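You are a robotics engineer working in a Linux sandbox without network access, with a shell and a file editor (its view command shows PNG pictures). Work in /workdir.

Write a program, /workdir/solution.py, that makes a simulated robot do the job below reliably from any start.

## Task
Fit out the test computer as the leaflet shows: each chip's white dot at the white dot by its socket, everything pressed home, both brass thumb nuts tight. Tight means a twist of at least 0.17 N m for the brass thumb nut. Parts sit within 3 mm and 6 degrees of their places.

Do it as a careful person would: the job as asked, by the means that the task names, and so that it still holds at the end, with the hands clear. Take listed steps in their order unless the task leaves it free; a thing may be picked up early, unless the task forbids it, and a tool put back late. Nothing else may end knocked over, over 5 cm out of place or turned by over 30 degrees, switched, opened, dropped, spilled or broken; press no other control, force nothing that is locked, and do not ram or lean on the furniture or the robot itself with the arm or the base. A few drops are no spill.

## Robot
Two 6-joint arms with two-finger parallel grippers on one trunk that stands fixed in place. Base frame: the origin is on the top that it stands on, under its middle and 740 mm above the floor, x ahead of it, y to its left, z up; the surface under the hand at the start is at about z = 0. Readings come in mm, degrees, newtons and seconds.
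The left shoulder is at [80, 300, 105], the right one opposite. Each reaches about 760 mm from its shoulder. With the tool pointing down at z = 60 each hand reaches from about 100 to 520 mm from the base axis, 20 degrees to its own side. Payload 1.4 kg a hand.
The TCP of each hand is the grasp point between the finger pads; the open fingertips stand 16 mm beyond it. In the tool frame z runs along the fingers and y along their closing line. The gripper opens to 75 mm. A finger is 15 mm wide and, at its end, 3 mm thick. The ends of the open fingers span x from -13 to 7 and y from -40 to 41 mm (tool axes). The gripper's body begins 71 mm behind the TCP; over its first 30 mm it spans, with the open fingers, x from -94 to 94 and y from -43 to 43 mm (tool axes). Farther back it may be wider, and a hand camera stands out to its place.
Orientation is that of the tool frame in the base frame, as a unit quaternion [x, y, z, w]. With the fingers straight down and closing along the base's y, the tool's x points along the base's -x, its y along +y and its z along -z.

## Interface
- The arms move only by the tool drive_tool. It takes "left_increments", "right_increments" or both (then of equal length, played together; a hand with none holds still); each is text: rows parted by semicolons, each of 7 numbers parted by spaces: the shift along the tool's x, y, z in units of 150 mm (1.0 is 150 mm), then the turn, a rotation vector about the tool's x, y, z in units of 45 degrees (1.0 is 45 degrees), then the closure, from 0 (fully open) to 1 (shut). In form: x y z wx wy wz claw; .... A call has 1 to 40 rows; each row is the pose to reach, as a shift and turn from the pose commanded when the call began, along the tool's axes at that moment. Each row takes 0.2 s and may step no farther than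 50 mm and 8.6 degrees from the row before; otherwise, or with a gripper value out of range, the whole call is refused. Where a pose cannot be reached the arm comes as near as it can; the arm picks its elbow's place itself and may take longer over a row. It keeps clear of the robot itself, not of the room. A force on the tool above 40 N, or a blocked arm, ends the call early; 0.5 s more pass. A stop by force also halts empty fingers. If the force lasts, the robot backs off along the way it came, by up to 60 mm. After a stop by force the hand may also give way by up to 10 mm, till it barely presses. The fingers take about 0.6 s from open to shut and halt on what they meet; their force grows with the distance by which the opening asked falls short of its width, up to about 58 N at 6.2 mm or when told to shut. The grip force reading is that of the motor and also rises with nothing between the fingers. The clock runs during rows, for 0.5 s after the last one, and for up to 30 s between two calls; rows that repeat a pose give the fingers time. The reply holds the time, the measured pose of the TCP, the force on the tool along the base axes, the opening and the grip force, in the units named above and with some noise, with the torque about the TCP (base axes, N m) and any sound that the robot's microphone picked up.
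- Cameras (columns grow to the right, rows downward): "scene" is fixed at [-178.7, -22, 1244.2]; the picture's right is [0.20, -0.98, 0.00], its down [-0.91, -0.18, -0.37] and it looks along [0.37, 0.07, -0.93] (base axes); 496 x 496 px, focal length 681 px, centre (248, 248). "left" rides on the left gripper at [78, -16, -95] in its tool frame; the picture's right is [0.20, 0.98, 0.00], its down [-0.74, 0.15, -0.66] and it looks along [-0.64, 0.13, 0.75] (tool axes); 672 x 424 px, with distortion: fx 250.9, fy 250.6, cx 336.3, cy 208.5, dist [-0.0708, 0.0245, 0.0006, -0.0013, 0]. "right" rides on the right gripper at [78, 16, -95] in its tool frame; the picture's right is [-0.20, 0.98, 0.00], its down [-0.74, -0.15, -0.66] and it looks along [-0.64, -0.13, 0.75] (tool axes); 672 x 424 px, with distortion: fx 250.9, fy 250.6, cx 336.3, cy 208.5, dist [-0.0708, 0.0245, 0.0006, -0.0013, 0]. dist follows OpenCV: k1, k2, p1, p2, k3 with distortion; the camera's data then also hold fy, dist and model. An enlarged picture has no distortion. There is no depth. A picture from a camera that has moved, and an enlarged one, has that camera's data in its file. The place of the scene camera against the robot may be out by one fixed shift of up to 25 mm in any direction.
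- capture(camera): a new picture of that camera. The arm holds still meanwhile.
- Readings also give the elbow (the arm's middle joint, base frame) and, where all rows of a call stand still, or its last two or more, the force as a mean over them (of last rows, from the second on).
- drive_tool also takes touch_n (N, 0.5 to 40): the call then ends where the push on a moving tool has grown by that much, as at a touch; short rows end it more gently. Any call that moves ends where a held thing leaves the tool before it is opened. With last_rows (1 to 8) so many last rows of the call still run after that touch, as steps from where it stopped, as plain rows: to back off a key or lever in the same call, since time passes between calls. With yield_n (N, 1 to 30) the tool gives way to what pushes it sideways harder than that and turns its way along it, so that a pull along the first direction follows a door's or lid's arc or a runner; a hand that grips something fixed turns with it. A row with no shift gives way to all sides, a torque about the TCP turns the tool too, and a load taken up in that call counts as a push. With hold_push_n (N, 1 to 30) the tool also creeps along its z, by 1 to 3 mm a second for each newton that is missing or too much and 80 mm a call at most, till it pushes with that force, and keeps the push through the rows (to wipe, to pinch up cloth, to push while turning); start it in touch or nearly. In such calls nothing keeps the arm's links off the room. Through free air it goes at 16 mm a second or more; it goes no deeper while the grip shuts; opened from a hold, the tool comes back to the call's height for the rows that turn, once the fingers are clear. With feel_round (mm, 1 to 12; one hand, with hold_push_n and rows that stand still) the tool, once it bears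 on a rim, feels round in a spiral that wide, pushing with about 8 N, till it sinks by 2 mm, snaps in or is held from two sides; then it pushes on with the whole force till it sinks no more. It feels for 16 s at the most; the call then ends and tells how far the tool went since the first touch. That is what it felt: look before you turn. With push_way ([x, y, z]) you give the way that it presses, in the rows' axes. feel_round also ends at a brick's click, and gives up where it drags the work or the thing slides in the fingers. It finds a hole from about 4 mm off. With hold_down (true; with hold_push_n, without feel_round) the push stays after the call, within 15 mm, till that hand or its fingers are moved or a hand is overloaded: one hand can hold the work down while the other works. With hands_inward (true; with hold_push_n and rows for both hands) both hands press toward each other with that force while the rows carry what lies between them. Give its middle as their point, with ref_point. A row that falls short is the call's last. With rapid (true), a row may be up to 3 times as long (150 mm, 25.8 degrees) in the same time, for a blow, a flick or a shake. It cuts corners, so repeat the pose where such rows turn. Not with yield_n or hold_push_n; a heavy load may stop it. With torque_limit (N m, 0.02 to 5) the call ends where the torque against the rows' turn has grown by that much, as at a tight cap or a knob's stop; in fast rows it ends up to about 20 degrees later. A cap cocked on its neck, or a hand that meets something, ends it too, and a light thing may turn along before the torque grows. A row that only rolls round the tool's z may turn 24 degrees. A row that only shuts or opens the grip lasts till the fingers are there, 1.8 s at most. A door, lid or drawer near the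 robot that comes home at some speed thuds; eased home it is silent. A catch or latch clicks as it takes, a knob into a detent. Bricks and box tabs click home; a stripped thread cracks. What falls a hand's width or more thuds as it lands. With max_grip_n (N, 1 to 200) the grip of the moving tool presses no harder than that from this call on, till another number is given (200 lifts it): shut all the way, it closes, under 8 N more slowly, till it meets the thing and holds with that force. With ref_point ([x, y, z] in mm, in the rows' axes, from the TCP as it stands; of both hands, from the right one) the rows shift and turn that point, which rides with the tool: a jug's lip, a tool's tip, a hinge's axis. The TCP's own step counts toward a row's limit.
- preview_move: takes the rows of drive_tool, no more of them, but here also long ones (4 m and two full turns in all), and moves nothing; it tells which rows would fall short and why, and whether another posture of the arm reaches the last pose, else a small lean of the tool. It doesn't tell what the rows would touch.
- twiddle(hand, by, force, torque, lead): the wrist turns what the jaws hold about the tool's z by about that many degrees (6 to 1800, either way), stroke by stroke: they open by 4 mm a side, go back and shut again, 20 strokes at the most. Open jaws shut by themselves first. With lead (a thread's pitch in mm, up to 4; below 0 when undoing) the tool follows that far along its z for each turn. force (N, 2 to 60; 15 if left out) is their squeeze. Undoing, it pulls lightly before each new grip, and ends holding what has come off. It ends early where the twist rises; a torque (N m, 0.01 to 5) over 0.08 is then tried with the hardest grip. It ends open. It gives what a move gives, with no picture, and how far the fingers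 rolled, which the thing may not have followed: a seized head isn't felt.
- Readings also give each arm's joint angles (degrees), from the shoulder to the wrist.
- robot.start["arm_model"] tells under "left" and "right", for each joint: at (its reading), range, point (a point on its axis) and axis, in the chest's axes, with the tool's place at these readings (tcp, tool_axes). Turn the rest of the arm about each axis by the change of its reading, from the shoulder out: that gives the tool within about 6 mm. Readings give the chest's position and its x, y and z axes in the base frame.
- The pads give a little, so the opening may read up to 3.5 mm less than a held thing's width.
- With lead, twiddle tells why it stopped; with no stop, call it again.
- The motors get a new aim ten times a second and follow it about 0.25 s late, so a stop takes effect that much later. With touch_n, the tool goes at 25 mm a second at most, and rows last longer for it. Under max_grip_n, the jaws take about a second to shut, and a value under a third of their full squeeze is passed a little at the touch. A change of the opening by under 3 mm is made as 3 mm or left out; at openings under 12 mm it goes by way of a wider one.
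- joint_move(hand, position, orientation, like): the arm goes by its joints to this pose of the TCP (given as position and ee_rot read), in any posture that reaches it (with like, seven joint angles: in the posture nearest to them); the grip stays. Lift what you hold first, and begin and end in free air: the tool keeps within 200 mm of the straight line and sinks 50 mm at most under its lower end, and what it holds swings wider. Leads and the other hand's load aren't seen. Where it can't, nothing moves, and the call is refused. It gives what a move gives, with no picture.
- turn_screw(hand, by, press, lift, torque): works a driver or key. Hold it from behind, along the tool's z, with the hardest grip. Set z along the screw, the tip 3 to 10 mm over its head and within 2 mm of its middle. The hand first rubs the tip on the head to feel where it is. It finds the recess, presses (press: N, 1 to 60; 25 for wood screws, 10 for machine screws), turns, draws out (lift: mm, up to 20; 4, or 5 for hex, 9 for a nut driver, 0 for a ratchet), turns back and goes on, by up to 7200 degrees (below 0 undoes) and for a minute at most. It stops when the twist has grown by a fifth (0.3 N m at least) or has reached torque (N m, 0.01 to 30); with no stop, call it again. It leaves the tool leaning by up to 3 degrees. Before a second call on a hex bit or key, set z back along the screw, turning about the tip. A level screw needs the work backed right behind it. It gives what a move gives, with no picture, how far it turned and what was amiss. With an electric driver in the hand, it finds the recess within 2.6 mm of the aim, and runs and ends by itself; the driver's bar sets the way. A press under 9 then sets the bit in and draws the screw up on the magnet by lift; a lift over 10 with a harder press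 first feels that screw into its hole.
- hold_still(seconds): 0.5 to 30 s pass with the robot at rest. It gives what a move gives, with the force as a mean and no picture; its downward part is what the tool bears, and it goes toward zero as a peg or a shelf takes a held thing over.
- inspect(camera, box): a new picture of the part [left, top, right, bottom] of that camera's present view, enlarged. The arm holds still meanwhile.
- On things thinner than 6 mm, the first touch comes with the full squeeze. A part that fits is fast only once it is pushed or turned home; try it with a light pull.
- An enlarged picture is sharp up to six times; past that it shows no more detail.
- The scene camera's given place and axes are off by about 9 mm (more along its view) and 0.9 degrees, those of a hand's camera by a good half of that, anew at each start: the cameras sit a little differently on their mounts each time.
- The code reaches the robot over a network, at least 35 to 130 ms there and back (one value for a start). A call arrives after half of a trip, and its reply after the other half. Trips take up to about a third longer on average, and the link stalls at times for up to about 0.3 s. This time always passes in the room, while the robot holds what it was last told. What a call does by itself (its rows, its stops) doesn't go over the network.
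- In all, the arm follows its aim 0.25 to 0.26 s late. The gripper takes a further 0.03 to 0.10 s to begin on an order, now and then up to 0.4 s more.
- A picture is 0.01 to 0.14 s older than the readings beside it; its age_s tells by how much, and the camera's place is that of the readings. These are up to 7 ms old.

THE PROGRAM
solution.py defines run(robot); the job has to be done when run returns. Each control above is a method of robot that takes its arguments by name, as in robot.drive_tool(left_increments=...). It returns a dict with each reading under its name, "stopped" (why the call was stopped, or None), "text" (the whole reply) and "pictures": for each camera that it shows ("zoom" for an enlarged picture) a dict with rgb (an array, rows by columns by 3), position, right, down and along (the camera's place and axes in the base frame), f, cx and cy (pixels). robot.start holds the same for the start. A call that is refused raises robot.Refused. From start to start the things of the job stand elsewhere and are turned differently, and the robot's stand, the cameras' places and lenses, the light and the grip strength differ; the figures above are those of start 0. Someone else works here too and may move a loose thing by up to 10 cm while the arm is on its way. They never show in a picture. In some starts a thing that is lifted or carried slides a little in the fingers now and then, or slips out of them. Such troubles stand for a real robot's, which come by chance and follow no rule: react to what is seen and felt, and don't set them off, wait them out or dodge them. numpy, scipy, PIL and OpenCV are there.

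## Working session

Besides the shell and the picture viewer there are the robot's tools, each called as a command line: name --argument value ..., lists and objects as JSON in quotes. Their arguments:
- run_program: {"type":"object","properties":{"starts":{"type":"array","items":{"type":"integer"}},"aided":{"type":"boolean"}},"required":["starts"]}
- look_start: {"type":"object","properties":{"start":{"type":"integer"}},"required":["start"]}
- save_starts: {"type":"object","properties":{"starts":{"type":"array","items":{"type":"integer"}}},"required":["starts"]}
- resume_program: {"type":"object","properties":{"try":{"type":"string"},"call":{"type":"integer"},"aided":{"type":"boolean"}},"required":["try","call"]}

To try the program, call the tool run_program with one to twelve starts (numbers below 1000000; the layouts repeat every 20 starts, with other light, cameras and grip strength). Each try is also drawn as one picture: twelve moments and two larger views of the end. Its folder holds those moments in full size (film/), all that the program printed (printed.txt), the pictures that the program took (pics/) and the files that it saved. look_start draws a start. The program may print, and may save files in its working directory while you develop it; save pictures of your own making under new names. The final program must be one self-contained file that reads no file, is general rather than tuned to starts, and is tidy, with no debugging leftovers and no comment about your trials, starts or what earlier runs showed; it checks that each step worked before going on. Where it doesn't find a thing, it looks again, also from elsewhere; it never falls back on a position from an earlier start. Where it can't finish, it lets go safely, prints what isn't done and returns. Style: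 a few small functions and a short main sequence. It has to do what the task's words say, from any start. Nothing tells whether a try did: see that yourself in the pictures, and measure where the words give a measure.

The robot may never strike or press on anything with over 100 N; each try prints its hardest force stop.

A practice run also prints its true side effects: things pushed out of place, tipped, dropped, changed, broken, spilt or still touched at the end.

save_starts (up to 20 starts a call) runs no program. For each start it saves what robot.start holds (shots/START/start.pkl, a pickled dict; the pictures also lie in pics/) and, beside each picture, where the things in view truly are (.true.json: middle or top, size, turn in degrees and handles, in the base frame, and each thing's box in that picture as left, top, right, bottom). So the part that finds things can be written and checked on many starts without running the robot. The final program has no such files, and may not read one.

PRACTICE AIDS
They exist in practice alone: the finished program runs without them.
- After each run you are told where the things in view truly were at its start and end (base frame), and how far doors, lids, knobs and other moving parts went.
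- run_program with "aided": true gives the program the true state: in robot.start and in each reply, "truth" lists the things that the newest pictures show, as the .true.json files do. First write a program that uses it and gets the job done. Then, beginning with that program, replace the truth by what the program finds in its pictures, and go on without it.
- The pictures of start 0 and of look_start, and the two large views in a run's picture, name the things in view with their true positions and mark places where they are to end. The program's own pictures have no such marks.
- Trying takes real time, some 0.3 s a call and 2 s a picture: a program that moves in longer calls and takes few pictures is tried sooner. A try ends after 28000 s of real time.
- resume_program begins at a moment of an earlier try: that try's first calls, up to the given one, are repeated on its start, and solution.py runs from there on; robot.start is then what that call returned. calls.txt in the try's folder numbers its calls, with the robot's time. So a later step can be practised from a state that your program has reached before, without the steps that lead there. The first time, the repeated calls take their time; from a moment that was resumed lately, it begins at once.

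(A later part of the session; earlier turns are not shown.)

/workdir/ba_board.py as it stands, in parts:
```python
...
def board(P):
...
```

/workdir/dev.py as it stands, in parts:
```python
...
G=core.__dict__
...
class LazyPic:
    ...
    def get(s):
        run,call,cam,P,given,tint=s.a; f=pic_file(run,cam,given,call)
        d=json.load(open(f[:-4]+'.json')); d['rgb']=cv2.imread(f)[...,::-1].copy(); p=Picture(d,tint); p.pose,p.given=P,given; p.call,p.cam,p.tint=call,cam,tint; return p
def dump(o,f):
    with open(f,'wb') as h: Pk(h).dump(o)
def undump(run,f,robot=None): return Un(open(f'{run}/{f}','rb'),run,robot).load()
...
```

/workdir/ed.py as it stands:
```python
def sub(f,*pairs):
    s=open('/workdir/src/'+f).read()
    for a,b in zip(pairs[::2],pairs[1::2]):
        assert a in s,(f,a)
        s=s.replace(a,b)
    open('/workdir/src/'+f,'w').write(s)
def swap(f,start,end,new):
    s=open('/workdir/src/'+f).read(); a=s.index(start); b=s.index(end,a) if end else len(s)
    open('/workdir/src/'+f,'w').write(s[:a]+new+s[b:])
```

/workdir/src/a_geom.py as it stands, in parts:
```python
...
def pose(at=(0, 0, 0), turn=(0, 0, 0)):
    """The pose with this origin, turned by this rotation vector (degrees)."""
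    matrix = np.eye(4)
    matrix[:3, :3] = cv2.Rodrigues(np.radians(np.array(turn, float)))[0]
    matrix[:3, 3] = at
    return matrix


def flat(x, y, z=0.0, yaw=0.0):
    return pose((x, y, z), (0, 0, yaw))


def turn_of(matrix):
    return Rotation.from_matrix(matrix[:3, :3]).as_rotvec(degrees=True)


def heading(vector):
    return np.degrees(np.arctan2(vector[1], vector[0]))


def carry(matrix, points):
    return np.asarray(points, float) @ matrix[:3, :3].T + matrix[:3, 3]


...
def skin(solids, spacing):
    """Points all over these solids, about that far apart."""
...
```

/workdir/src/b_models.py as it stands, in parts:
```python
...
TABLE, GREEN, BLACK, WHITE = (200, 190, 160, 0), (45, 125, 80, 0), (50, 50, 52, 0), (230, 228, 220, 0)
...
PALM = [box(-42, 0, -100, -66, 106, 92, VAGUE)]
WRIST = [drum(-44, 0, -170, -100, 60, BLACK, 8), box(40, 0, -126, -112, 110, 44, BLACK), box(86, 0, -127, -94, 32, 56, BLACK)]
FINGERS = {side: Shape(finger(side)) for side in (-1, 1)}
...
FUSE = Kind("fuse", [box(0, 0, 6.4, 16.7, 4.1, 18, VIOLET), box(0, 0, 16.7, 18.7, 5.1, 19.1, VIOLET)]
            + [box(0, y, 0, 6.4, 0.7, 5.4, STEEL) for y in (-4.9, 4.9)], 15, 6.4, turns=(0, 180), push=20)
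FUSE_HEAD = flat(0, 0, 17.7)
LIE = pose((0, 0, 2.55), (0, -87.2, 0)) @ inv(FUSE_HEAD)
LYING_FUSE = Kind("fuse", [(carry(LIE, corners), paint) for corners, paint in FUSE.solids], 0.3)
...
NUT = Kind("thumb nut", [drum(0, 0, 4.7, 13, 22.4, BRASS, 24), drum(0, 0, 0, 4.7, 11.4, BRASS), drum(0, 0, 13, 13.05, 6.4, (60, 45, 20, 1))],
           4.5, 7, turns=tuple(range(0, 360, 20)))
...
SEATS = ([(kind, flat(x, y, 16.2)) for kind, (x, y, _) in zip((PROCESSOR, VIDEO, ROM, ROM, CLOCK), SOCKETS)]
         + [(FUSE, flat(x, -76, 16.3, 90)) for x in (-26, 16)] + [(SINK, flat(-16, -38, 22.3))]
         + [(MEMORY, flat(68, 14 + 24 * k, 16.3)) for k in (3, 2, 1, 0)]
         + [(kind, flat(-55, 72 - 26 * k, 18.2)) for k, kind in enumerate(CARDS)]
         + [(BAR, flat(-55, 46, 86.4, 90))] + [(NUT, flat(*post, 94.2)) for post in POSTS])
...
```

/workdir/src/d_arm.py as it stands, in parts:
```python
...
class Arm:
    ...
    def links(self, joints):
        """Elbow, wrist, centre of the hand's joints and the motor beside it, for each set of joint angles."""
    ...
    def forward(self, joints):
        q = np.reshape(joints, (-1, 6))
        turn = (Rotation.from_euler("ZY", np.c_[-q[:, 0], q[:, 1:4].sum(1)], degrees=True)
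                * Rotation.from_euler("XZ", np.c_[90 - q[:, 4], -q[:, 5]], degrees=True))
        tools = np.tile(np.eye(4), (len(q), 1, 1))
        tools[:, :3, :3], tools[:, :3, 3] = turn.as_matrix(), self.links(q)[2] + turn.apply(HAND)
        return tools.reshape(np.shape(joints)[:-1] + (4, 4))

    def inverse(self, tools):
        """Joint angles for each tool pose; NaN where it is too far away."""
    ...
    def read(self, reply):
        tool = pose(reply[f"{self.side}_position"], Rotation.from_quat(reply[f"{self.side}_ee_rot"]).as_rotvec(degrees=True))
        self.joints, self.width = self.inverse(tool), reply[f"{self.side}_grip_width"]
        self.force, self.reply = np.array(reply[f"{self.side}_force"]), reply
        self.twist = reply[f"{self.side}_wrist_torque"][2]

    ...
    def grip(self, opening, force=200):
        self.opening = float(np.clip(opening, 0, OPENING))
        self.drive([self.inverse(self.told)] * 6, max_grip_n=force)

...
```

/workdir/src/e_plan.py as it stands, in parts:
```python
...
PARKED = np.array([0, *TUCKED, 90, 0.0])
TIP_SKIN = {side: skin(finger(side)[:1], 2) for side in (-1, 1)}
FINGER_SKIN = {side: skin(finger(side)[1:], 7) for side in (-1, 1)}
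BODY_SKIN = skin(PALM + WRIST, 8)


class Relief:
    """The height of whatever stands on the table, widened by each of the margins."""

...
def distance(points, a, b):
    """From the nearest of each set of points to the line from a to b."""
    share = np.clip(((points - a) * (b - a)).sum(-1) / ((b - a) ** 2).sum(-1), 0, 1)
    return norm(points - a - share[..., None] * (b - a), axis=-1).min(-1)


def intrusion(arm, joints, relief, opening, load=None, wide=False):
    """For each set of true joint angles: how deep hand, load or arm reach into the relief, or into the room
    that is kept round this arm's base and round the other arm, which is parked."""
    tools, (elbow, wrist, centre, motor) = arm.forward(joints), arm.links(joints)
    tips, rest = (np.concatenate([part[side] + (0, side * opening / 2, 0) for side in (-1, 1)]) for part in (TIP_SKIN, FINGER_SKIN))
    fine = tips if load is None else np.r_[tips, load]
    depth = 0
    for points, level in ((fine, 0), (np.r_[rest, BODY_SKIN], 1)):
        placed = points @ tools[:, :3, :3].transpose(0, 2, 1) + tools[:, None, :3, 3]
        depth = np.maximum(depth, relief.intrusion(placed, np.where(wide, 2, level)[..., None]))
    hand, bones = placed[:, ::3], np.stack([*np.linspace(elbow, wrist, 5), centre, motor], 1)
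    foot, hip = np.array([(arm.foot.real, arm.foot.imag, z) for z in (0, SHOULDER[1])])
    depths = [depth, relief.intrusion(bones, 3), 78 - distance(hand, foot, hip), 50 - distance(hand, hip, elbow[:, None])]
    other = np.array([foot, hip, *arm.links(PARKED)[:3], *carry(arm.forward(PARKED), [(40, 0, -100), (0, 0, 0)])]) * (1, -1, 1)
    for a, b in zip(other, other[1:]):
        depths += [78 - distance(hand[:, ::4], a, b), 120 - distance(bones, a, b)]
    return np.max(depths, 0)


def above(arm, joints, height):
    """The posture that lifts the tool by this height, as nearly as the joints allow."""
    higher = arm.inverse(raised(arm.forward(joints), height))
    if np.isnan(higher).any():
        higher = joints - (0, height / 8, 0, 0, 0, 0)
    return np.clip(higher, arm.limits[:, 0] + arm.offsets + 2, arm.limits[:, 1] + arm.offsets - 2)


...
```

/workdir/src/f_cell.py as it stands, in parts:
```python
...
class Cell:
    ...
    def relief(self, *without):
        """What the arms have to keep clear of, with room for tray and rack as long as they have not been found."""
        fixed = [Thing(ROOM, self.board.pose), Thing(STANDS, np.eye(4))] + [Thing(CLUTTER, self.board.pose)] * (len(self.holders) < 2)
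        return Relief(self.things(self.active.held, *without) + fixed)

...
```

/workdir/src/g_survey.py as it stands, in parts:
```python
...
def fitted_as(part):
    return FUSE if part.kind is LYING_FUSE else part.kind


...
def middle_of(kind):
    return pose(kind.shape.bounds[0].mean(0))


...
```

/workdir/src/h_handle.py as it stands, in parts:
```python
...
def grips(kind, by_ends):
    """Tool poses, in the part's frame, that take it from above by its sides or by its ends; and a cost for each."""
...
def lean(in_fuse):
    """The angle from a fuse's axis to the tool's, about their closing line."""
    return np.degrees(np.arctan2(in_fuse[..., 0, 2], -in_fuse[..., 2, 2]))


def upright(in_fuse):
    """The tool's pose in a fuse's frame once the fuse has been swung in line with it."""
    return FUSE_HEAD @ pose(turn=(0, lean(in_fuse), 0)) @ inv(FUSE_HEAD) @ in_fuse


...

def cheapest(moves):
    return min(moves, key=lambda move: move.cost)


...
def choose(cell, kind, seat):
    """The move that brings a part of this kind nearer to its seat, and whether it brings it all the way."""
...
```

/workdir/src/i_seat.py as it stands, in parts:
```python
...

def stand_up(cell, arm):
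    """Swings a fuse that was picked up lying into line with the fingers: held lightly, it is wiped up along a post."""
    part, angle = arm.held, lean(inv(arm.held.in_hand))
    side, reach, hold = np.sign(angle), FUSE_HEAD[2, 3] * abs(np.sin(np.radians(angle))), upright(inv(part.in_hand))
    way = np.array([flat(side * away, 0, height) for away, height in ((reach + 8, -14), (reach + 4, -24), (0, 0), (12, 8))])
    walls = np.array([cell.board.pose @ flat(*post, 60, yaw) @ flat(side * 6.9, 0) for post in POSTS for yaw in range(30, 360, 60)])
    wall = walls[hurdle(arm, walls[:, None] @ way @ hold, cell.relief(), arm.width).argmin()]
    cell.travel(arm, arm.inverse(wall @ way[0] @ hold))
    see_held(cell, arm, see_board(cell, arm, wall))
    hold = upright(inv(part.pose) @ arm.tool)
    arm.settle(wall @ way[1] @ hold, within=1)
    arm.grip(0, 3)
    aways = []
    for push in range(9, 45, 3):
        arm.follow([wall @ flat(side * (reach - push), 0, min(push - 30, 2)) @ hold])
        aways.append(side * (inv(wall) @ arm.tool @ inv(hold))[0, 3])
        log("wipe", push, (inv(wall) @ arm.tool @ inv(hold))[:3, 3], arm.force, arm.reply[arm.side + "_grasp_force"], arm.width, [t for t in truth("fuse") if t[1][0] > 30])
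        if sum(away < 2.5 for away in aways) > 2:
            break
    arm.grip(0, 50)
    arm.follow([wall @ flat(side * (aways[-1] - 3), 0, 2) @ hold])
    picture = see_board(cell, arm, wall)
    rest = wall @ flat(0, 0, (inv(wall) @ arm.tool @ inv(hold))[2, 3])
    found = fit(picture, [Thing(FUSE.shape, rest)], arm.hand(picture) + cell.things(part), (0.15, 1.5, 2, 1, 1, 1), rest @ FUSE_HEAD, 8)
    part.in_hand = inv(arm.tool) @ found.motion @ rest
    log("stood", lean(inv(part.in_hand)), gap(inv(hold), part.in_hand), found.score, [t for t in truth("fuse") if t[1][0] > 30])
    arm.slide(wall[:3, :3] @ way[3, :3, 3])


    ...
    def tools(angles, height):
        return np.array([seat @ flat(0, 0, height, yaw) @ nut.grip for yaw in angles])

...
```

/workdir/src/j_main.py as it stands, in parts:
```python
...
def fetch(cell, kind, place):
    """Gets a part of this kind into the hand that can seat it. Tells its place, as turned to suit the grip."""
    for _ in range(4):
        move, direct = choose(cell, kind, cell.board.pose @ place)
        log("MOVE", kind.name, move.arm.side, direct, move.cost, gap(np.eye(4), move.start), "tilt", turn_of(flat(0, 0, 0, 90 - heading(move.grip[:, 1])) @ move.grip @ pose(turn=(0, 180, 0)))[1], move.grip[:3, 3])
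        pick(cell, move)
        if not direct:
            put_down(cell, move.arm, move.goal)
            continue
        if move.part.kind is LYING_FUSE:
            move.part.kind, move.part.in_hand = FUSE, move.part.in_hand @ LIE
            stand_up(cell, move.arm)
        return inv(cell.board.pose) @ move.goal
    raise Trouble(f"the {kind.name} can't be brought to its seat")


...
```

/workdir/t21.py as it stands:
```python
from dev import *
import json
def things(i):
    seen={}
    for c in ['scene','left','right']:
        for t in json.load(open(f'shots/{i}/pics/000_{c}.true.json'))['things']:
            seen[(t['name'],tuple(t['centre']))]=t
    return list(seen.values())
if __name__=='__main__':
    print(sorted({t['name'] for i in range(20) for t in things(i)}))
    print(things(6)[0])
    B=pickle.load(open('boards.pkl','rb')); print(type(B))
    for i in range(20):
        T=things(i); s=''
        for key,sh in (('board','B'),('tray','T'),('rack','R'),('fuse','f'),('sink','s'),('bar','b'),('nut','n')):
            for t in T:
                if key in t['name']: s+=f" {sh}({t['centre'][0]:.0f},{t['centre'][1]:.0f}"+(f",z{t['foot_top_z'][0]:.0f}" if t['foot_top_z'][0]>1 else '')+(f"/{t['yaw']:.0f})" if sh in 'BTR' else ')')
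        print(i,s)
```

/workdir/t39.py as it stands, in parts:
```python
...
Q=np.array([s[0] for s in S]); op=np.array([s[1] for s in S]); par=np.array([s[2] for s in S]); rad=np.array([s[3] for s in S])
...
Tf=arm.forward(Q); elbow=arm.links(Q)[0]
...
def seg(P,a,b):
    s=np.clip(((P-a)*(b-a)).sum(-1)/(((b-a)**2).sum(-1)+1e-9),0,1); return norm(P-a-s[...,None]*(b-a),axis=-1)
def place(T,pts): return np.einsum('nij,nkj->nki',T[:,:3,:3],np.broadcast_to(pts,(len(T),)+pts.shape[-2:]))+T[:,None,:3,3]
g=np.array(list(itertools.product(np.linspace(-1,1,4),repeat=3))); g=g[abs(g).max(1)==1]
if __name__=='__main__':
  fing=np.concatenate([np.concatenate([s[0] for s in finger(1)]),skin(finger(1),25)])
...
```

```bash
cd /workdir; cat > t40.py <<'E'
from t39 import *
def model(x,parts=False):
    hx,hy,hz,r2,r3,sx,sy,k=x[:8]; B=x[8:].reshape(-1,6); pts=(B[:,None,:3]+B[:,None,3:]*g).reshape(-1,3)
    pts=np.repeat(pts[None],len(T),0); pts[:,-len(g):,1]+=g[:,1]*k*(op[:,None]-75)/45
    P=place(T,pts); F=place(Tf,pts)
    o=abs(F-(58,300,0))-(hx,hy,hz)
    d=np.stack([norm(np.maximum(o,0),axis=-1)+np.minimum(o.max(-1),0)-10,seg(P,np.array([20,0,105.]),elbow[:,None])-r2,
      seg(P,np.array([sx,-sy,105]),np.array([sx,sy,105.]))-r3],-1).reshape(len(T),len(B),-1,3).min(2)
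    return d.reshape(len(T),-1) if parts else d.min((1,2))
x0=np.r_[36,96,58,36,52,24,1,0,71,-19,-103,14,4,21,-47,0,-59,47,54,10,-18,2,-19,16,41,12.]
if __name__=='__main__':
  e=model(x0); print(np.percentile(e[:n1],[0,2,10,50,90,98,100]),np.percentile(e[n1:],[0,2,10,50,90,98,100]))
  r=least_squares(lambda x:np.r_[model(x),(x-x0)*.1],x0,loss='soft_l1',f_scale=2,max_nfev=40); x=r.x; print(r.cost)
  e=model(x); print(x[:8]); print(x[8:].reshape(-1,6)); print(np.percentile(e,[0,2,10,50,90,98,100])); print(np.bincount(model(x,True).argmin(1),minlength=9).reshape(-1,3).T)
  w=model(x,True).argmin(1)
  for i in np.argsort(-abs(e))[:16]: print(par[i].astype(int),rad[i],int(op[i]),e[i].round(1),[int(v) for v in divmod(w[i],3)],Tf[i,:3,3].astype(int),Q[i].astype(int))
E
time python t40.py
```

```text
410 663 Counter({np.int64(75): 410, np.int64(30): 253})
[-21.18  -6.7   -4.11  -0.53   3.77   7.81  13.63] [-26.82 -22.04 -20.14  -7.5    4.38  10.5   17.72]
3209.1953644018063
[ 34.77 100.68  52.54  40.72  49.46  31.84  -0.    69.76]
[[  66.73  -18.05 -100.13   13.35    3.75   18.33]
 [ -49.25   -0.96  -46.06   48.02   43.77    0.  ]
 [  -6.68    2.04 -108.53   -1.05   49.63  105.46]]
[-21.25 -11.52  -5.74  -0.11   6.01  10.2   20.57]
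[[  8  76  68]
 [ 48   0   0]
 [188 136 139]]
[-73  50  45  16] 72.0 75 -21.2 [2, 0] [ 81 228  16] [ 39  18 138  67  78  11]
[-53 -72  45  35] 155.0 30 20.6 [1, 0] [154 174  35] [ 88  19 127  71 115 -28]
[ 32 -97 -20  45] 105.0 30 -16.2 [1, 2] [150 357  45] [ -40  -35  146   74   70 -106]
[ -30 -102   45   35] 130.0 30 -15.4 [1, 0] [173 231  34] [ 85   6 144  63 121 -37]
[24 93 45 16] 110.0 30 -15.1 [1, 0] [162 346  15] [-79  12 145  60  63  29]
[-73 -56 -30  40] 157.0 75 14.4 [2, 0] [104 146  40] [ 58 -32 147  54  61 -69]
[20 90 30 16] 100.0 30 -14.0 [1, 0] [156 335  15] [-69  -5 149  59  71  36]
[  6 114  30  40] 147.0 75 13.3 [1, 0] [208 317  39] [-54 -16 149  59  62  63]
[-28 -71  20  45] 90.0 30 -12.9 [1, 2] [141 255  45] [ 65 -16 143  69 101 -32]
[ -2 -40 -30  45] 125.0 30 -12.9 [0, 2] [187 295  45] [-15 -48 151  59  65 -53]
[-22 -82 -30  45] 105.0 30 -12.6 [1, 2] [159 259  45] [  -1  -33  146   76   61 -108]
[ 12 107  38  35] 120.0 30 -12.5 [1, 0] [179 326  34] [-70  -5 149  62  62  42]
[-55  46  45  35] 90.0 30 12.4 [2, 0] [112 223  35] [ 26  17 132  73  77  12]
[-12 -64  20  45] 85.0 30 -12.3 [1, 2] [145 280  45] [ 47 -15 143  69  99 -28]
[ 36 -87   0  45] 105.0 30 -12.2 [1, 2] [146 363  45] [-14 -35 147  68  90 -65]
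[ 27  87 -20  45] 105.0 30 -12.1 [1, 2] [155 349  45] [-19 -37 146  72 109  96]
real	1m9.972s
user	1m8.380s
sys	0m4.636s
```

```bash
cd /workdir; cat > t40.py <<'E'
from t39 import *
g=np.array(list(itertools.product(np.linspace(-1,1,4),np.linspace(-1,1,3),(-1,1))))
def model(x,parts=False):
    hx,hy,hz,r2,r3,sx,sy,m=x[:8]; B=x[8:].reshape(-1,6); pts=(B[:,None,:3]+B[:,None,3:]*g).reshape(-1,3)
    pts=np.repeat(pts[None],len(T),0); pts[:,-2*len(g):,1]+=np.tile(g[:,1],2)*op[:,None]/2
    P=place(T,pts); F=place(Tf,pts)
    o=abs(F-(58,300,0))-(hx,hy,hz)
    d=np.stack([norm(np.maximum(o,0),axis=-1)+np.minimum(o.max(-1),0)-m,seg(P,np.array([20,0,105.]),elbow[:,None])-r2,
      seg(P,np.array([sx,-sy,105]),np.array([sx,sy,105.]))-r3],-1).reshape(len(T),len(B),-1,3).min(2)
    return d.reshape(len(T),-1) if parts else d.min((1,2))
x0=np.r_[36,96,58,36,52,24,1,10,71,-19,-103,14,4,21, -44,0,-85,40,30,10, -47,0,-59,47,17,10, -18,2,-19,16,3.5,12.]
if __name__=='__main__':
  e=model(x0); print(np.percentile(e[:n1],[0,2,10,50,90,98,100]),np.percentile(e[n1:],[0,2,10,50,90,98,100]))
  best=None; rng=np.random.default_rng(1)
  for k in range(4):
    r=least_squares(lambda x:np.r_[model(x),(x-x0)*.1],x0+(k>0)*rng.normal(size=len(x0))*4,loss='soft_l1',f_scale=2,max_nfev=30); print(r.cost)
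    if best is None or r.cost<best.cost: best=r
  x=best.x; pickle.dump(x,open('v/x40.pkl','wb'))
  e=model(x); print(x[:8]); print(x[8:].reshape(-1,6)); print(np.percentile(e,[0,2,10,50,90,98,100])); print(np.bincount(model(x,True).argmin(1),minlength=12).reshape(-1,3).T)
  w=model(x,True).argmin(1)
  for i in np.argsort(-abs(e))[:16]: print(par[i].astype(int),rad[i],int(op[i]),e[i].round(1),[int(v) for v in divmod(w[i],3)],Tf[i,:3,3].astype(int),Q[i].astype(int))
E
time python t40.py
```

```text
410 663 Counter({np.int64(75): 410, np.int64(30): 253})
[-16.45  -6.63  -4.24  -0.57   3.91   7.81  13.63] [-10.2   -7.05  -3.96   0.75   5.79  10.93  33.63]
2117.964521126322
2115.1812458957993
2136.634202408868
2122.3361639812256
[ 39.16 102.39  61.28  38.23  53.89  23.08  -0.     6.99]
[[  71.29  -18.99 -100.41   13.53    4.14   16.81]
 [ -46.3     1.41  -82.     40.86   31.38    8.24]
 [ -41.84    0.19  -59.26   41.48   15.49    8.23]
 [ -17.58    1.19  -17.91   15.99    2.62    9.58]]
[-15.76  -6.62  -3.95  -0.05   4.36   9.37  31.54]
[[ 14   3  78  57]
 [ 55   0   0   0]
 [178  55 202  21]]
[-53 -72  45  35] 155.0 30 31.5 [2, 0] [154 174  35] [ 88  19 127  71 115 -28]
[-73  50  45  16] 72.0 75 -15.8 [3, 0] [ 81 228  16] [ 39  18 138  67  78  11]
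[-14  42  45  40] 72.0 75 14.7 [3, 0] [132 281  40] [-14  14 135  74  80   9]
[-14  58  45  40] 82.0 75 12.8 [2, 2] [141 278  40] [-23  13 136  73  75  14]
[32 17 45 40] 97.0 75 12.6 [3, 0] [143 353  40] [-43  20 126  77  85   5]
[-55  46  45  35] 90.0 30 12.2 [3, 0] [112 223  35] [ 26  17 132  73  77  12]
[ -11 -114   45   16] 137.0 75 -11.9 [2, 0] [196 273  15] [ 70   4 151  53 125 -44]
[ 11 -65  45  16] 95.0 30 11.7 [0, 2] [155 319  15] [ 28  18 137  66 107 -18]
[ 36 -62  38  35] 92.0 75 11.4 [0, 1] [136 355  35] [  1   7 138  69 104 -19]
[ 10 -75  45  16] 95.0 30 10.8 [0, 2] [155 317  15] [ 36  16 140  64 109 -21]
[ 15 -63  30  45] 90.0 30 10.7 [2, 2] [149 324  45] [ 20  -3 139  70 103 -23]
[ 10 -78  45  16] 95.0 30 10.5 [0, 2] [155 317  15] [ 38  15 141  64 110 -21]
[ -2 -40 -30  45] 125.0 30 -10.3 [0, 2] [187 295  45] [-15 -48 151  59  65 -53]
[-35 -46  20  45] 105.0 30 10.3 [0, 2] [146 236  45] [ 58  -7 137  68  98 -22]
[ -8  16 -30  16] 175.0 30 10.0 [0, 0] [235 274  16] [ 13 -38 156  33 100  19]
[-53   8  38  16] 82.0 75 -9.5 [3, 0] [110 231  16] [ 48  15 134  68  88   2]
real	1m54.232s
user	1m54.685s
sys	0m7.863s
```

```bash
cd /workdir; cat > e1.py <<'E'
from ed import *
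sub('b_models.py','box(86, 0, -127, -94, 32, 56, BLACK)]','box(82, 0, -127, -82, 36, 68, BLACK)]')
sub('e_plan.py','BODY_SKIN = skin(PALM + WRIST, 8)\n','''BODY_SKIN = skin(PALM + WRIST, 8)
# The left hand's core and one of its fingers, as the robot itself keeps them off its bases and arms.
CORE_SKIN = skin([box(71, -19, -117, -84, 27, 8, BLACK), box(-46, 0, -90, -74, 82, 63, BLACK)], 20)
JAW_SKIN = skin([box(-42, 8, -67, -51, 83, 15, BLACK), box(-18, 1.5, -27, -8, 32, 3, BLACK)], 20)
''')
swap('e_plan.py','def intrusion(arm, joints, relief','def above(','''def placed(tools, points):
    return points @ tools[:, :3, :3].transpose(0, 2, 1) + tools[:, None, :3, 3]


def elbow_room(arm, joints, opening):
    """For each set of true joint angles: by how much the hand stays off the bases and its own upper arm, truly and as read."""
    jaw, both = JAW_SKIN + (0, opening / 2, 0), np.r_[joints, joints - arm.offsets]
    hand = placed(arm.forward(both), np.r_[CORE_SKIN, jaw, jaw * (1, -1, 1)] * (1, np.sign(arm.foot.imag), 1))
    ground = arm.foot + 22 * np.exp(-1j * np.radians(both[:, :1]))
    shoulder = np.stack([ground.real, ground.imag, np.full(ground.shape, SHOULDER[1])], -1)
    room = [norm(np.maximum(abs(abs(hand) - (58, 300, 0)) - (39, 102, 61), 0), axis=2).min(1) - 7,
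            norm(hand - shoulder, axis=2).min(1) - 54, distance(hand, shoulder, arm.links(both)[0][:, None]) - 38]
    return np.reshape(room, (6, -1)).min(0)


def intrusion(arm, joints, relief, opening, load=None, wide=False):
    """For each set of true joint angles: how deep hand, load or arm reach into the relief, or into the room
    that is kept round this arm and round the other one, which is parked."""
    tools, (elbow, wrist, centre, motor) = arm.forward(joints), arm.links(joints)
    tips, rest = (np.concatenate([part[side] + (0, side * opening / 2, 0) for side in (-1, 1)]) for part in (TIP_SKIN, FINGER_SKIN))
    fine, hand = placed(tools, tips if load is None else np.r_[tips, load]), placed(tools, np.r_[rest, BODY_SKIN])
    bones = np.stack([*np.linspace(elbow, wrist, 5), centre, motor], 1)
    depths = [relief.intrusion(points, np.where(wide, 2, level)[..., None]) for level, points in enumerate((fine, hand))]
    depths += [relief.intrusion(bones, 3), np.where(wide, 12, 1) - elbow_room(arm, joints, opening)]
    other = np.array([*[(arm.foot.real, arm.foot.imag, z) for z in (0, SHOULDER[1])], *arm.links(PARKED)[:3],
                      *carry(arm.forward(PARKED), [(40, 0, -100), (0, 0, 0)])]) * (1, -1, 1)
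    for a, b in zip(other, other[1:]):
        depths += [78 - distance(hand[:, ::12], a, b), 120 - distance(bones, a, b)]
    return np.max(depths, 0)


''')
swap('h_handle.py','def upright(','def cheapest(','''def upright(in_fuse, tilt):
    """The tool's pose in a fuse's frame once the fuse has been swung till that angle is this tilt."""
    return FUSE_HEAD @ pose(turn=(0, lean(in_fuse) - tilt, 0)) @ inv(FUSE_HEAD) @ in_fuse


def hurdle(arm, tools, relief, opening):
    """For each row of tool poses: a cost for nearing the arm's limits; infinite where one of them can't be taken."""
    joints = arm.inverse(tools)
    slack = arm.slack(joints).min(1)
    cost = np.where(slack > 2, 8 / np.maximum(slack, 2) + np.maximum(60 - joints[:, 0, 2], 0) / 10, np.inf)
    for column in joints.transpose(1, 0, 2):
        rows = np.flatnonzero(np.isfinite(cost))
        if len(rows):
            cost[rows] += np.maximum(15 - elbow_room(arm, column[rows], opening), 0) / 8
            cost[rows[intrusion(arm, column[rows], relief, opening) > 0.5]] = np.inf
    return cost


@dataclass
class Move:
    """A part's pose, as turned to suit the grip, and the pose to which that arm can carry it; the tool's pose on each."""
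    cost: float
    arm: Arm
    part: Part
    width: float
    start: np.ndarray
    grip: np.ndarray
    goal: np.ndarray
    hold: np.ndarray


def plan(cell, arm, relief, part, goal, kind=None, skew=0):
    """The best way for this arm to carry a part to a goal: a seat for that kind, else a place on the table.

    The pads may close at a skew to the part's sides; they then turn it till its sides or its ends lie against them."""
    by_ends, middle = skew > 45, flat(*part.kind.middle)
    (puts, costs), way = grips(part.kind, by_ends), [flat(0, 0, height) for height in (0, 12, 24)]
    takes = middle @ flat(0, 0, 0, skew - 90 * by_ends) @ inv(middle) @ puts
    width = abs(flat(0, 0, 0, skew)[:2, 1]) @ (part.kind.length, part.kind.width)
    if width > OPENING - 15:
        costs = costs + np.inf
    starts = [part.pose @ flat(0, 0, 0, turn) for turn in part.kind.turns]
    taking = np.array([hurdle(arm, np.array(way) @ start @ takes[:, None], relief, width + 10) for start in starts])
    if kind:
        way = [flat(0, 0, height) for height in (0, kind.depth + 3, kind.depth + 14)]
        way += [flat(0, 0, kind.depth, -turn) for turn in (50, 100) if kind is NUT]
    if kind is FUSE and part.kind is LYING_FUSE:
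        rows, tilts = np.transpose(list(itertools.product(np.flatnonzero(costs < 6), range(-30, 31, 10))))
        takes, taking, swings = takes[rows], taking[:, rows], abs(lean(inv(LIE) @ takes[rows]) - tilts)
        puts = np.array([upright(inv(LIE) @ take, tilt) for take, tilt in zip(takes, tilts)])
        costs = np.where(swings < 90, swings / 20 + abs(tilts) / 8, np.inf)
    goals = [goal @ flat(0, 0, 0, turn) for turn in (kind or part.kind).turns]
    putting = np.array([hurdle(arm, end @ np.array(way) @ puts[:, None], relief, width + 6) for end in goals])
    total = costs + taking.min(0) + 2 * putting.min(0) + 3 * by_ends + abs(skew - 90 * by_ends) / 5
    total += 3 * cell.setbacks * cell.chance.random(len(total))
    best = total.argmin()
    return Move(total[best], arm, part, width, starts[taking[:, best].argmin()], takes[best], goals[putting[:, best].argmin()], puts[best])


''')
sub('i_seat.py','def stand_up(cell, arm):','def stand_up(cell, arm, tilt):','''Swings a fuse that was picked up lying into line with the fingers: held lightly, it is wiped up along a post.''','''Swings a fuse that was picked up lying till it hangs upright from the tilted fingers: held lightly, it is wiped up along a post.''',
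 'part, angle = arm.held, lean(inv(arm.held.in_hand))','part, angle = arm.held, lean(inv(arm.held.in_hand)) - tilt','upright(inv(part.in_hand))','upright(inv(part.in_hand), tilt)','upright(inv(part.pose) @ arm.tool)','upright(inv(part.pose) @ arm.tool, tilt)')
sub('j_main.py','stand_up(cell, move.arm)','stand_up(cell, move.arm, lean(move.hold))')
E
python e1.py; cat > feas.py <<'E'
from dev import *
import sys
G['log']=lambda *a:None
def tilt(g): return turn_of(flat(0,0,0,90-heading(g[:,1]))@g@pose(turn=(0,180,0)))[1]
def load(run):
    f=sorted(glob.glob(run+'/cell_*.pkl'),key=lambda f:int(f.split('_')[-1][:-4]))
    cell=undump(run,os.path.basename(f[1 if '040' in run else 0])); cell.active=cell.arms[0]; cell.setbacks=0; cell.chance=np.random.default_rng(0); return cell
if __name__=='__main__':
 for run in sorted(sum([glob.glob(f'runs/{a}') for a in sys.argv[1:]],[])):
    cell=load(run); o=[]; t=time.time()
    for i,(kind,place) in enumerate(SEATS[:int(os.environ.get('N',18))]):
        seat=cell.board.pose@place; s=kind.name[:3]+':'
        if i<int(os.environ.get('M',0)):
            p=next(p for p in cell.parts if fitted_as(p) is kind and p.holder is not cell.board); p.kind=kind; p.pose=seat; p.holder=cell.board; continue
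        try:
            for k in range(3):
                move,direct=choose(cell,kind,seat); J=move.arm.inverse(np.array([move.start@move.grip,move.goal@move.hold])); room=elbow_room(move.arm,J,move.width+10)
                s+=f"{move.arm.side[0]}{move.cost:.0f}/{tilt(move.grip):.0f}{'*' if abs(move.grip[1,1])<.99 else ''}"+(f"/{tilt(move.hold):.0f}" if kind is FUSE and direct else '')+(f"(r{room[0]:.0f},{room[1]:.0f})" if room.min()<12 else '')
                if direct: break
                s+='>'; move.part.pose=move.goal; move.part.holder=None
            p=move.part; p.kind=kind; p.pose=move.goal; p.holder=cell.board
        except (Trouble,ValueError) as e: s+='FAIL'
        o.append(s)
    print(run[5:],' '.join(o),'%.0fs'%(time.time()-t),flush=True)
E
(M=5 N=8 python feas.py '040_*' > f1.txt 2>&1 &) ; M=5 N=8 timeout 560 python feas.py '041_*' > f2.txt 2>&1; sleep 20; cat f1.txt f2.txt
```

```text
040_start0 fus:l5/-38/-10 fus:l27/30*(r1,128)>l3/-38/-0 hea:l1/-0 2s
040_start1 fus:l7/-38/-10(r261,9) fus:l11/-0>l3/-38/-0 hea:l7/-30*>l1/-0 4s
040_start10 fus:l5/-38/-10 fus:FAIL hea:l6/20(r2,113) 0s
040_start12 fus:l5/20/-10 fus:l10/-10*>l3/-38/-0 hea:l5/-30>l1/-0 6s
040_start14 fus:l7/-20/-10(r222,11) fus:l9/20/20 hea:l3/-10 1s
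040_start16 fus:l10/20/30 fus:FAIL hea:l3/-20 0s
040_start7 fus:r4/-30/-0 fus:l11/30/30(r9,147) hea:l1/-0 1s
040_start8 fus:l11/-38>l6/-0/-10 fus:l10/-20*>l3/-38/-0 hea:l1/-0 3s
041_start10 fus:l5/-38/-10 fus:FAIL hea:l6/20(r3,113) 1s
041_start11 fus:l21/30*(r1,187)>l8/-20/-20 fus:FAIL hea:l3/-10 2s
041_start13 fus:r4/-38/-0 fus:l4/-38/-0 hea:l1/-0 1s
041_start15 fus:l6/-38/-10(r240,11) fus:l10/-20*>l3/-38/-0 hea:FAIL 2s
041_start16 fus:r9/-30/-30 fus:l10/30/30 hea:l3/-20 1s
041_start17 fus:l4/30/-10 fus:l3/-38/-0 hea:l1/-0 1s
041_start19 fus:FAIL fus:l4/-38/10 hea:l1/-0 48s
041_start2 fus:l5/20/-10 fus:l18/-30>l9/-30/-30 hea:l1/-0 2s
041_start3 fus:l8/-10/-10(r241,11) fus:l11/20*>l3/-38/-0 hea:l1/-0 3s
041_start4 fus:l6/-10/-10 fus:l9/20/20 hea:l7/-20*>l1/-0 3s
041_start5 fus:l5/30/-10 fus:l9/-30/-30 hea:l2/-10 1s
041_start9 fus:FAIL fus:FAIL hea:l1/-0 2s
```

```bash
cd /workdir; cat > t41.py <<'E'
from feas import *
from t21 import things
for run in ('040_start10','040_start16','041_start16','041_start11','041_start15','041_start19','041_start9'):
    cell=load('runs/'+run); print(run,'board',gap(np.eye(4),cell.board.pose)[[0,1,5]],[ (gap(np.eye(4),h.pose)[[0,1,5]]) for h in cell.holders])
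    for p in cell.parts:
        if p.kind in (LYING_FUSE,SINK): print('   ',p.kind.name,gap(np.eye(4),p.pose),p.seen_from is None)
    print('   true',[(t['name'],np.round(t['centre']),t['yaw'],t['tilt']) for t in things(int(run.split('start')[1])) if t['name'] in('blade fuse','heat sink')])
E
python t41.py; python - <<'E'
import cv2,numpy as np
ims=[cv2.resize(cv2.imread(f'/workdir/shots/{s}/pics/000_scene.png'),None,fx=1.3,fy=1.3) for s in (10,16,11,15,19,9)]
ims=[i[100:560] for i in ims]
cv2.imwrite('/workdir/v/a.png',np.vstack([np.hstack(ims[:3]),np.hstack(ims[3:])]))
E
```

```text
040_start10 board [321.83 333.64 -89.23] [array([287.27,  74.54, -85.2 ]), array([200.56, 576.84, -95.66])]
    heat sink [138.74 380.66   0.01  -0.49  -1.48 173.16] True
    fuse [129.4  688.56  -0.19   0.13  -0.12  48.39] True
   true [('heat sink', array([132., 379.,   6.]), 172.0, 0), ('blade fuse', array([134., 691.,   3.]), -45.0, 90), ('blade fuse', array([227., 492.,   4.]), -166.0, 68)]
040_start16 board [330.87  35.4  -89.7 ] [array([316.53, 244.95, -86.63]), array([ 279.56, -190.65,  -84.33])]
    fuse [462.5  103.79  -0.09   0.39   0.15  95.21] True
    heat sink [ 398.1   369.21    0.01   -0.64    0.31 -144.  ] True
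   true [('heat sink', array([384., 363.,   6.]), -144.0, 0), ('blade fuse', array([482.,  -5.,  11.]), 159.0, 90), ('blade fuse', array([447., 106.,   3.]), 5.0, 90)]
041_start16 board [324.28  27.4  -91.06] [array([ 259.21, -200.73,  -85.61]), array([314.21, 235.91, -87.38])]
    fuse [ 491.91   -4.09    7.45   -5.29    0.12 -112.17] True
    fuse [458.03  92.71  -0.25   0.35  -0.06  94.21] True
    heat sink [ 399.67  360.18    0.14   -0.96    0.28 -145.21] True
   true [('heat sink', array([384., 363.,   6.]), -144.0, 0), ('blade fuse', array([482.,  -5.,  11.]), 159.0, 90), ('blade fuse', array([447., 106.,   3.]), 5.0, 90)]
041_start11 board [259.02 189.22 -87.92] [array([ 263.18,  -74.44, -105.69]), array([224.33, 424.2 , -81.49])]
    heat sink [ 402.21  312.72    0.15   -0.79    0.08 -162.99] True
    fuse [ 125.69  237.52   -0.05   -0.19   -0.42 -179.78] True
    fuse [-48.75 406.32  -0.02  -0.33  -0.44  40.13] True
   true [('heat sink', array([413., 299.,   6.]), -165.0, 0), ('blade fuse', array([-23., 412.,   3.]), -52.0, 90), ('blade fuse', array([126., 233.,   3.]), 89.0, 90)]
041_start15 board [310.46 332.69 -88.91] [array([207.06,  79.1 , -93.66]), array([ 313.4 ,  610.39, -105.14])]
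    heat sink [132.42 336.45   0.18  -0.25   0.91 -87.14] True
    fuse [ 471.13  465.19   -0.15   -0.25    0.08 -123.12] True
    fuse [410.74 594.42   5.38   4.92  -2.78 118.87] True
   true [('heat sink', array([137., 336.,   6.]), 92.0, 0), ('blade fuse', array([474., 453.,   3.]), 146.0, 90), ('blade fuse', array([415., 595.,   9.]), 28.0, 90)]
041_start19 board [270.32 284.93 -88.62] [array([141.22, 497.16, -86.93]), array([229.79,  49.25, -98.54])]
    heat sink [302.84 545.68   0.11   0.45  -0.88 -95.98] True
    fuse [364.83 489.25  -0.05   0.1   -0.31  -5.99] True
    fuse [104.79 621.19  -0.12   0.32   0.2   90.39] True
   true [('heat sink', array([304., 540.,   6.]), -97.0, 0), ('blade fuse', array([372., 481.,   3.]), -97.0, 90), ('blade fuse', array([110., 624.,   3.]), -1.0, 90)]
041_start9 board [317.14  15.01 -93.09] [array([ 263.67, -226.42, -104.62]), array([325.35, 240.19, -93.21])]
    fuse [154.51 313.79  -0.29   0.76  -0.09 173.76] True
    fuse [367.23 161.12  -2.94   2.46  -5.03  18.14] True
    heat sink [ 359.81  362.31    0.12   -0.47    0.91 -173.08] True
   true [('heat sink', array([340., 380.,   6.]), 10.0, 0), ('blade fuse', array([363., 181.,   3.]), -69.0, 90)]
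```

View /workdir/v/a.png

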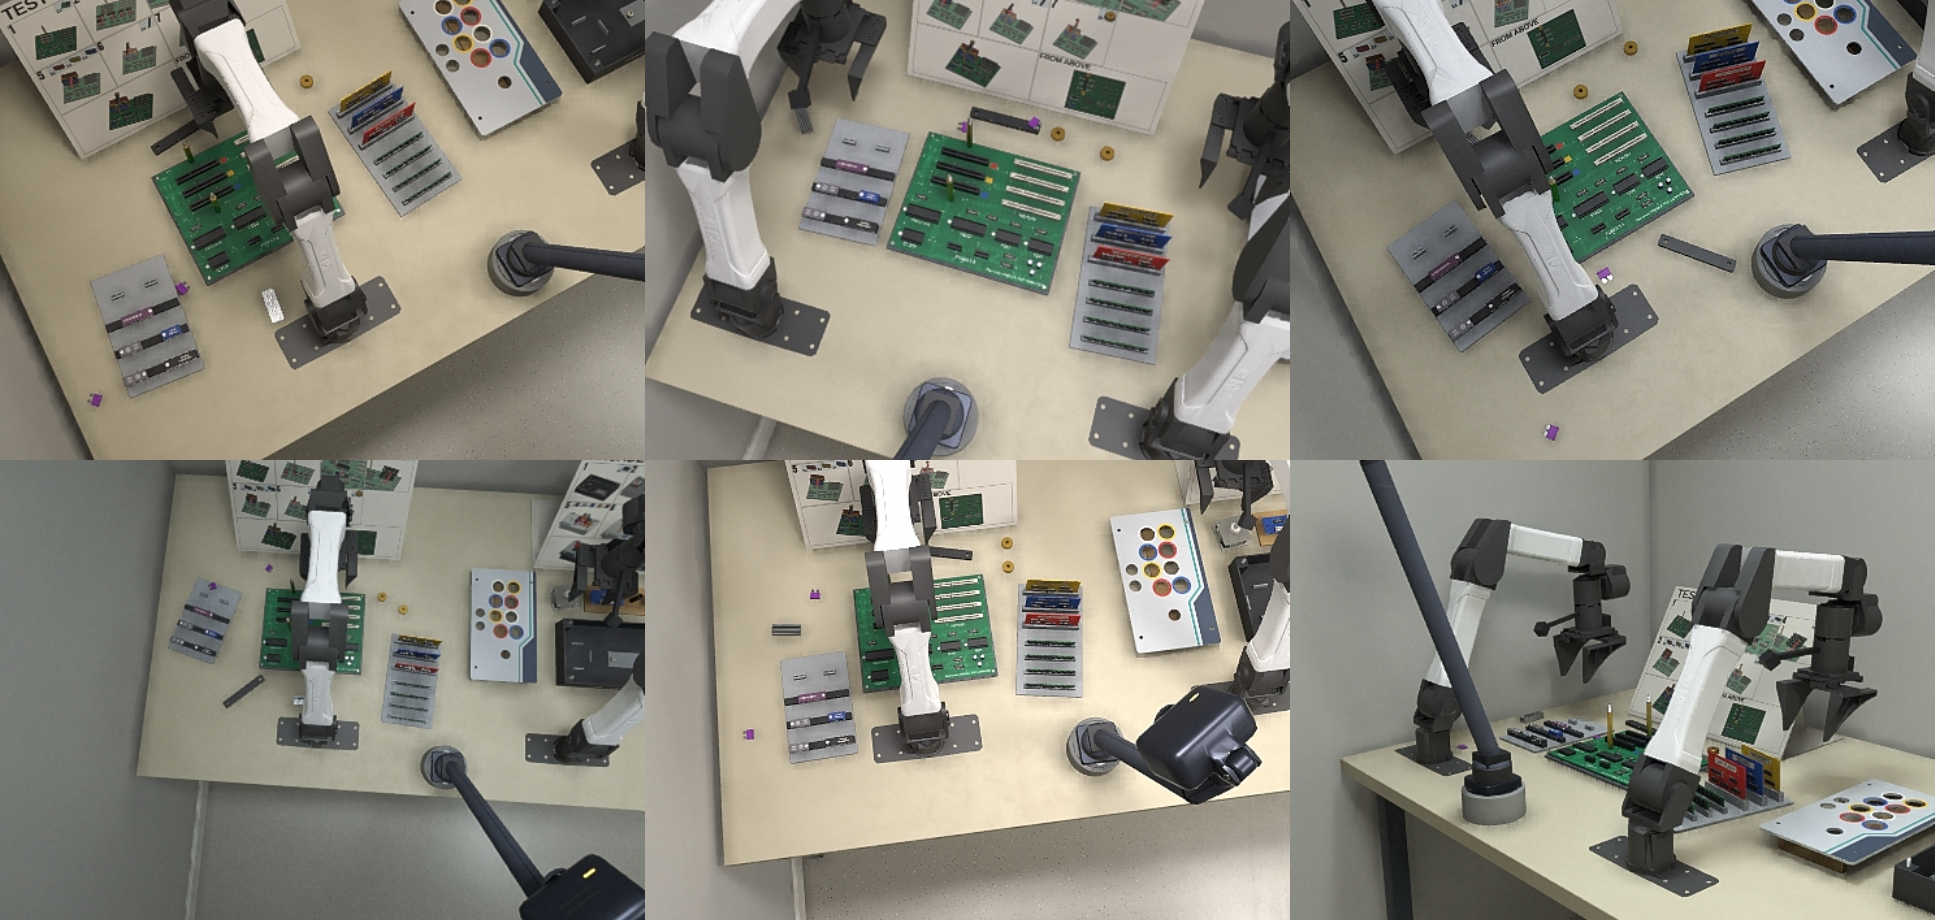

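```bash
cd /workdir; ls runs/041_start11 | head -20; cat t21.py | head -20; cat > t42.py <<'E'
from feas import *
from t21 import things
for run in sorted(glob.glob('runs/04[01]_start*')):
    cell=load(run); T=things(int(run.split('start')[1])); b=[t for t in T if 'board' in t['name']][0]
    s=f"{run[5:]} off1 {cell.arms[0].offsets[0]:.1f} {cell.arms[1].offsets[0]:.1f} board {(cell.board.pose[:2,3]-b['centre'][:2]).round(0)} {heading(cell.board.pose[:,0])-b['yaw']:.1f}"
    for p in cell.parts:
        if p.holder is None:
            c=(p.pose@middle_of(p.kind))[:2,3]; L=[t for t in T if p.kind.name.split()[-1] in t['name']]
            if L: t=min(L,key=lambda t:norm(t['centre'][:2]-c)); s+=f" {p.kind.name[:2]}{(c-t['centre'][:2]).round().astype(int)}"
    print(s)
E
python t42.py
```

```text
calls.txt
cell.pkl
cell_103.pkl
drives.pkl
film
film.png
fits.pkl
log.txt
pics
printed.txt
solution.py
from dev import *
import json
def things(i):
    seen={}
    for c in ['scene','left','right']:
        for t in json.load(open(f'shots/{i}/pics/000_{c}.true.json'))['things']:
            seen[(t['name'],tuple(t['centre']))]=t
    return list(seen.values())
if __name__=='__main__':
    print(sorted({t['name'] for i in range(20) for t in things(i)}))
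    print(things(6)[0])
    B=pickle.load(open('boards.pkl','rb')); print(type(B))
    for i in range(20):
        T=things(i); s=''
        for key,sh in (('board','B'),('tray','T'),('rack','R'),('fuse','f'),('sink','s'),('bar','b'),('nut','n')):
            for t in T:
                if key in t['name']: s+=f" {sh}({t['centre'][0]:.0f},{t['centre'][1]:.0f}"+(f",z{t['foot_top_z'][0]:.0f}" if t['foot_top_z'][0]>1 else '')+(f"/{t['yaw']:.0f})" if sh in 'BTR' else ')')
        print(i,s)Traceback (most recent call last):
  File "/workdir/t42.py", line 4, in <module>
    cell=load(run); T=things(int(run.split('start')[1])); b=[t for t in T if 'board' in t['name']][0]
                                                            ~~~~~~~~~~~~~~~~~~~~~~~~~~~~~~~~~~~~~~^^^
IndexError: list index out of range
```

```bash
cd /workdir; python -c "
from t21 import things
print(sorted({t['name'] for t in things(6)}))"; sed -i "s/if 'board' in t\['name'\]\]\[0\]/if 'computer' in t['name'] or 'board' in t['name']]; b=b[0] if b else dict(centre=np.zeros(3),yaw=0)/" t42.py; python t42.py
```

```text
['blade fuse', 'blue plug-in card', 'card clamp bar', 'clock chip', 'heat sink', 'memory module', 'processor chip', 'red plug-in card', 'test rom chip', 'video chip', 'yellow plug-in card']
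040_start0 off1 0.0 0.0 board [321.  27.] -90.8 fu[9 0] fu[ 7 -2] cl[ 7 -5] he[ 0 -2] cl[ 9 -4]
040_start1 off1 0.0 -0.0 board [307. 334.] -89.4 cl[-10   5] he[-9  6] fu[-7  4] fu[-12   2]
040_start10 off1 -0.0 0.0 board [322. 334.] -89.2 he[7 2] cl[7 6] fu[-1  2]
040_start12 off1 -0.0 0.0 board [327.  31.] -90.2 cl[11  1] fu[14  2] fu[13 -3] he[12  9]
040_start14 off1 0.0 0.0 board [316. 284.] -89.6 cl[1 4] fu[3 3] he[0 4] fu[1 3] cl[0 3]
040_start16 off1 -0.0 0.0 board [331.  35.] -89.7 cl[15  6] fu[15  4] he[14  6]
040_start7 off1 1.1 -0.6 board [316.  27.] -90.6 fu[2 2] fu[8 1] cl[ 1 -5] he[-3  7] cl[2 7]
040_start8 off1 -0.0 -0.0 board [331. 234.] -89.6 he[14  4] cl[15  4] cl[15  5] fu[12  8] fu[15  6]
041_start10 off1 1.5 0.3 board [323. 327.] -90.7 cl[ 8 -4] he[9 0] fu[11  6] fu[9 0]
041_start11 off1 -2.1 -1.4 board [259. 189.] -87.9 cl[-3  3] he[-11  14] fu[-6  5] fu[-21  -2]
041_start13 off1 0.1 1.2 board [313.  21.] -91.0 fu[ 3 -9] cl[  0 -12] he[  2 -13] fu[ 0 -8]
041_start15 off1 -1.4 -0.5 board [310. 333.] -88.9 he[-5  0] cl[-8  0] fu[-6  7] fu[-7  5]
041_start16 off1 1.5 1.5 board [324.  27.] -91.1 cl[ 9 -6] fu[ 8 -5] fu[11 -7] he[16 -3]
041_start17 off1 0.7 -0.3 board [311. 182.] -89.6 fu[-6  3] cl[-2  2] fu[-8  3] he[-5  4]
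041_start19 off1 -2.0 -0.5 board [270. 285.] -88.6 cl[7 9] he[-1  6] fu[-1  8] fu[-5  3]
041_start2 off1 -1.2 -0.9 board [324. 179.] -89.7 cl[9 0] fu[11 -1] fu[10 -2] he[ 8 -4]
041_start3 off1 -0.2 -1.3 board [311. 334.] -89.5 he[-5  5] fu[-7  1] fu[-7  8] cl[-3  6]
041_start4 off1 0.2 0.4 board [313.  27.] -90.3 fu[-2 -3] cl[-1 -5] fu[ 2 -3] he[ 1 -7]
041_start5 off1 1.9 3.3 board [324.  21.] -92.0 fu[11  1] he[ 17 -15] fu[ 18 -15] cl[17 -9] cl[  9 -13]
041_start9 off1 3.5 3.9 board [317.  15.] -93.1 fu[-215  133] fu[ 10 -18] cl[  9 -23] th[ -4 -22] th[ -6 -21] he[ 20 -18]
```

```bash
cd /workdir; for s in 17 2 5 14 1; do echo $s; grep -h -A14 "MOVE" runs/044_start$s/log.txt | grep -E "MOVE" | cut -c1-90 | head -3; grep -h " held" runs/044_start$s/log.txt | awk 'NR%9==1' | cut -c18-40 | tr '\n' ' '; echo; done
```

```text
17
 103    197 MOVE processor left True 0.5818436005764481 [191.8  369.38  11.5    0.02   0.0
 134    251 MOVE video chip left True 0.5351460145329898 [282.08 411.26  11.48  -0.06   0.
 167    311 MOVE ROM left True 0.5423814949669831 [193.64 448.95  11.51   0.02  -0.01  87.

2
 106    200 MOVE processor left True 0.5997768273235999 [260.54 377.9   11.5    0.03   0.0
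 138    260 MOVE video chip left True 0.6170789476412832 [343.91 439.54  11.48  -0.22   0.
 174    327 MOVE ROM left True 0.6016182879501604 [250.05 461.42  11.51   0.02  -0.03  97.

5
 113    240 MOVE processor left True 3.208352080470811 [251.96 265.68  11.5   -0.01   0.01
 159    325 MOVE video chip left True 0.7071083077172424 [343.21 293.32  11.5   -0.     0.
 198    398 MOVE ROM left True 0.9377625568864022 [302.97 327.52  11.51  -0.01   0.01 -99.

14
  97    190 MOVE processor left True 0.5538780699421401 [184.2  481.24  11.5   -0.    -0.0
 133    255 MOVE video chip left True 0.5919110647893953 [268.54 533.68  11.49  -0.06   0.
 165    314 MOVE ROM left True 0.5712540288170249 [175.33 557.6   11.5   -0.08   0.07  95.

1
 103    199 MOVE processor left True 0.5304499977866585 [214.66 523.97  11.5    0.     0.0
 132    248 MOVE video chip left True 0.6328815317970314 [302.08 568.75  11.47  -0.07   0.
 164    307 MOVE ROM left True 0.5859196244829128 [211.2  598.93  11.51   0.02  -0.01  91.
```

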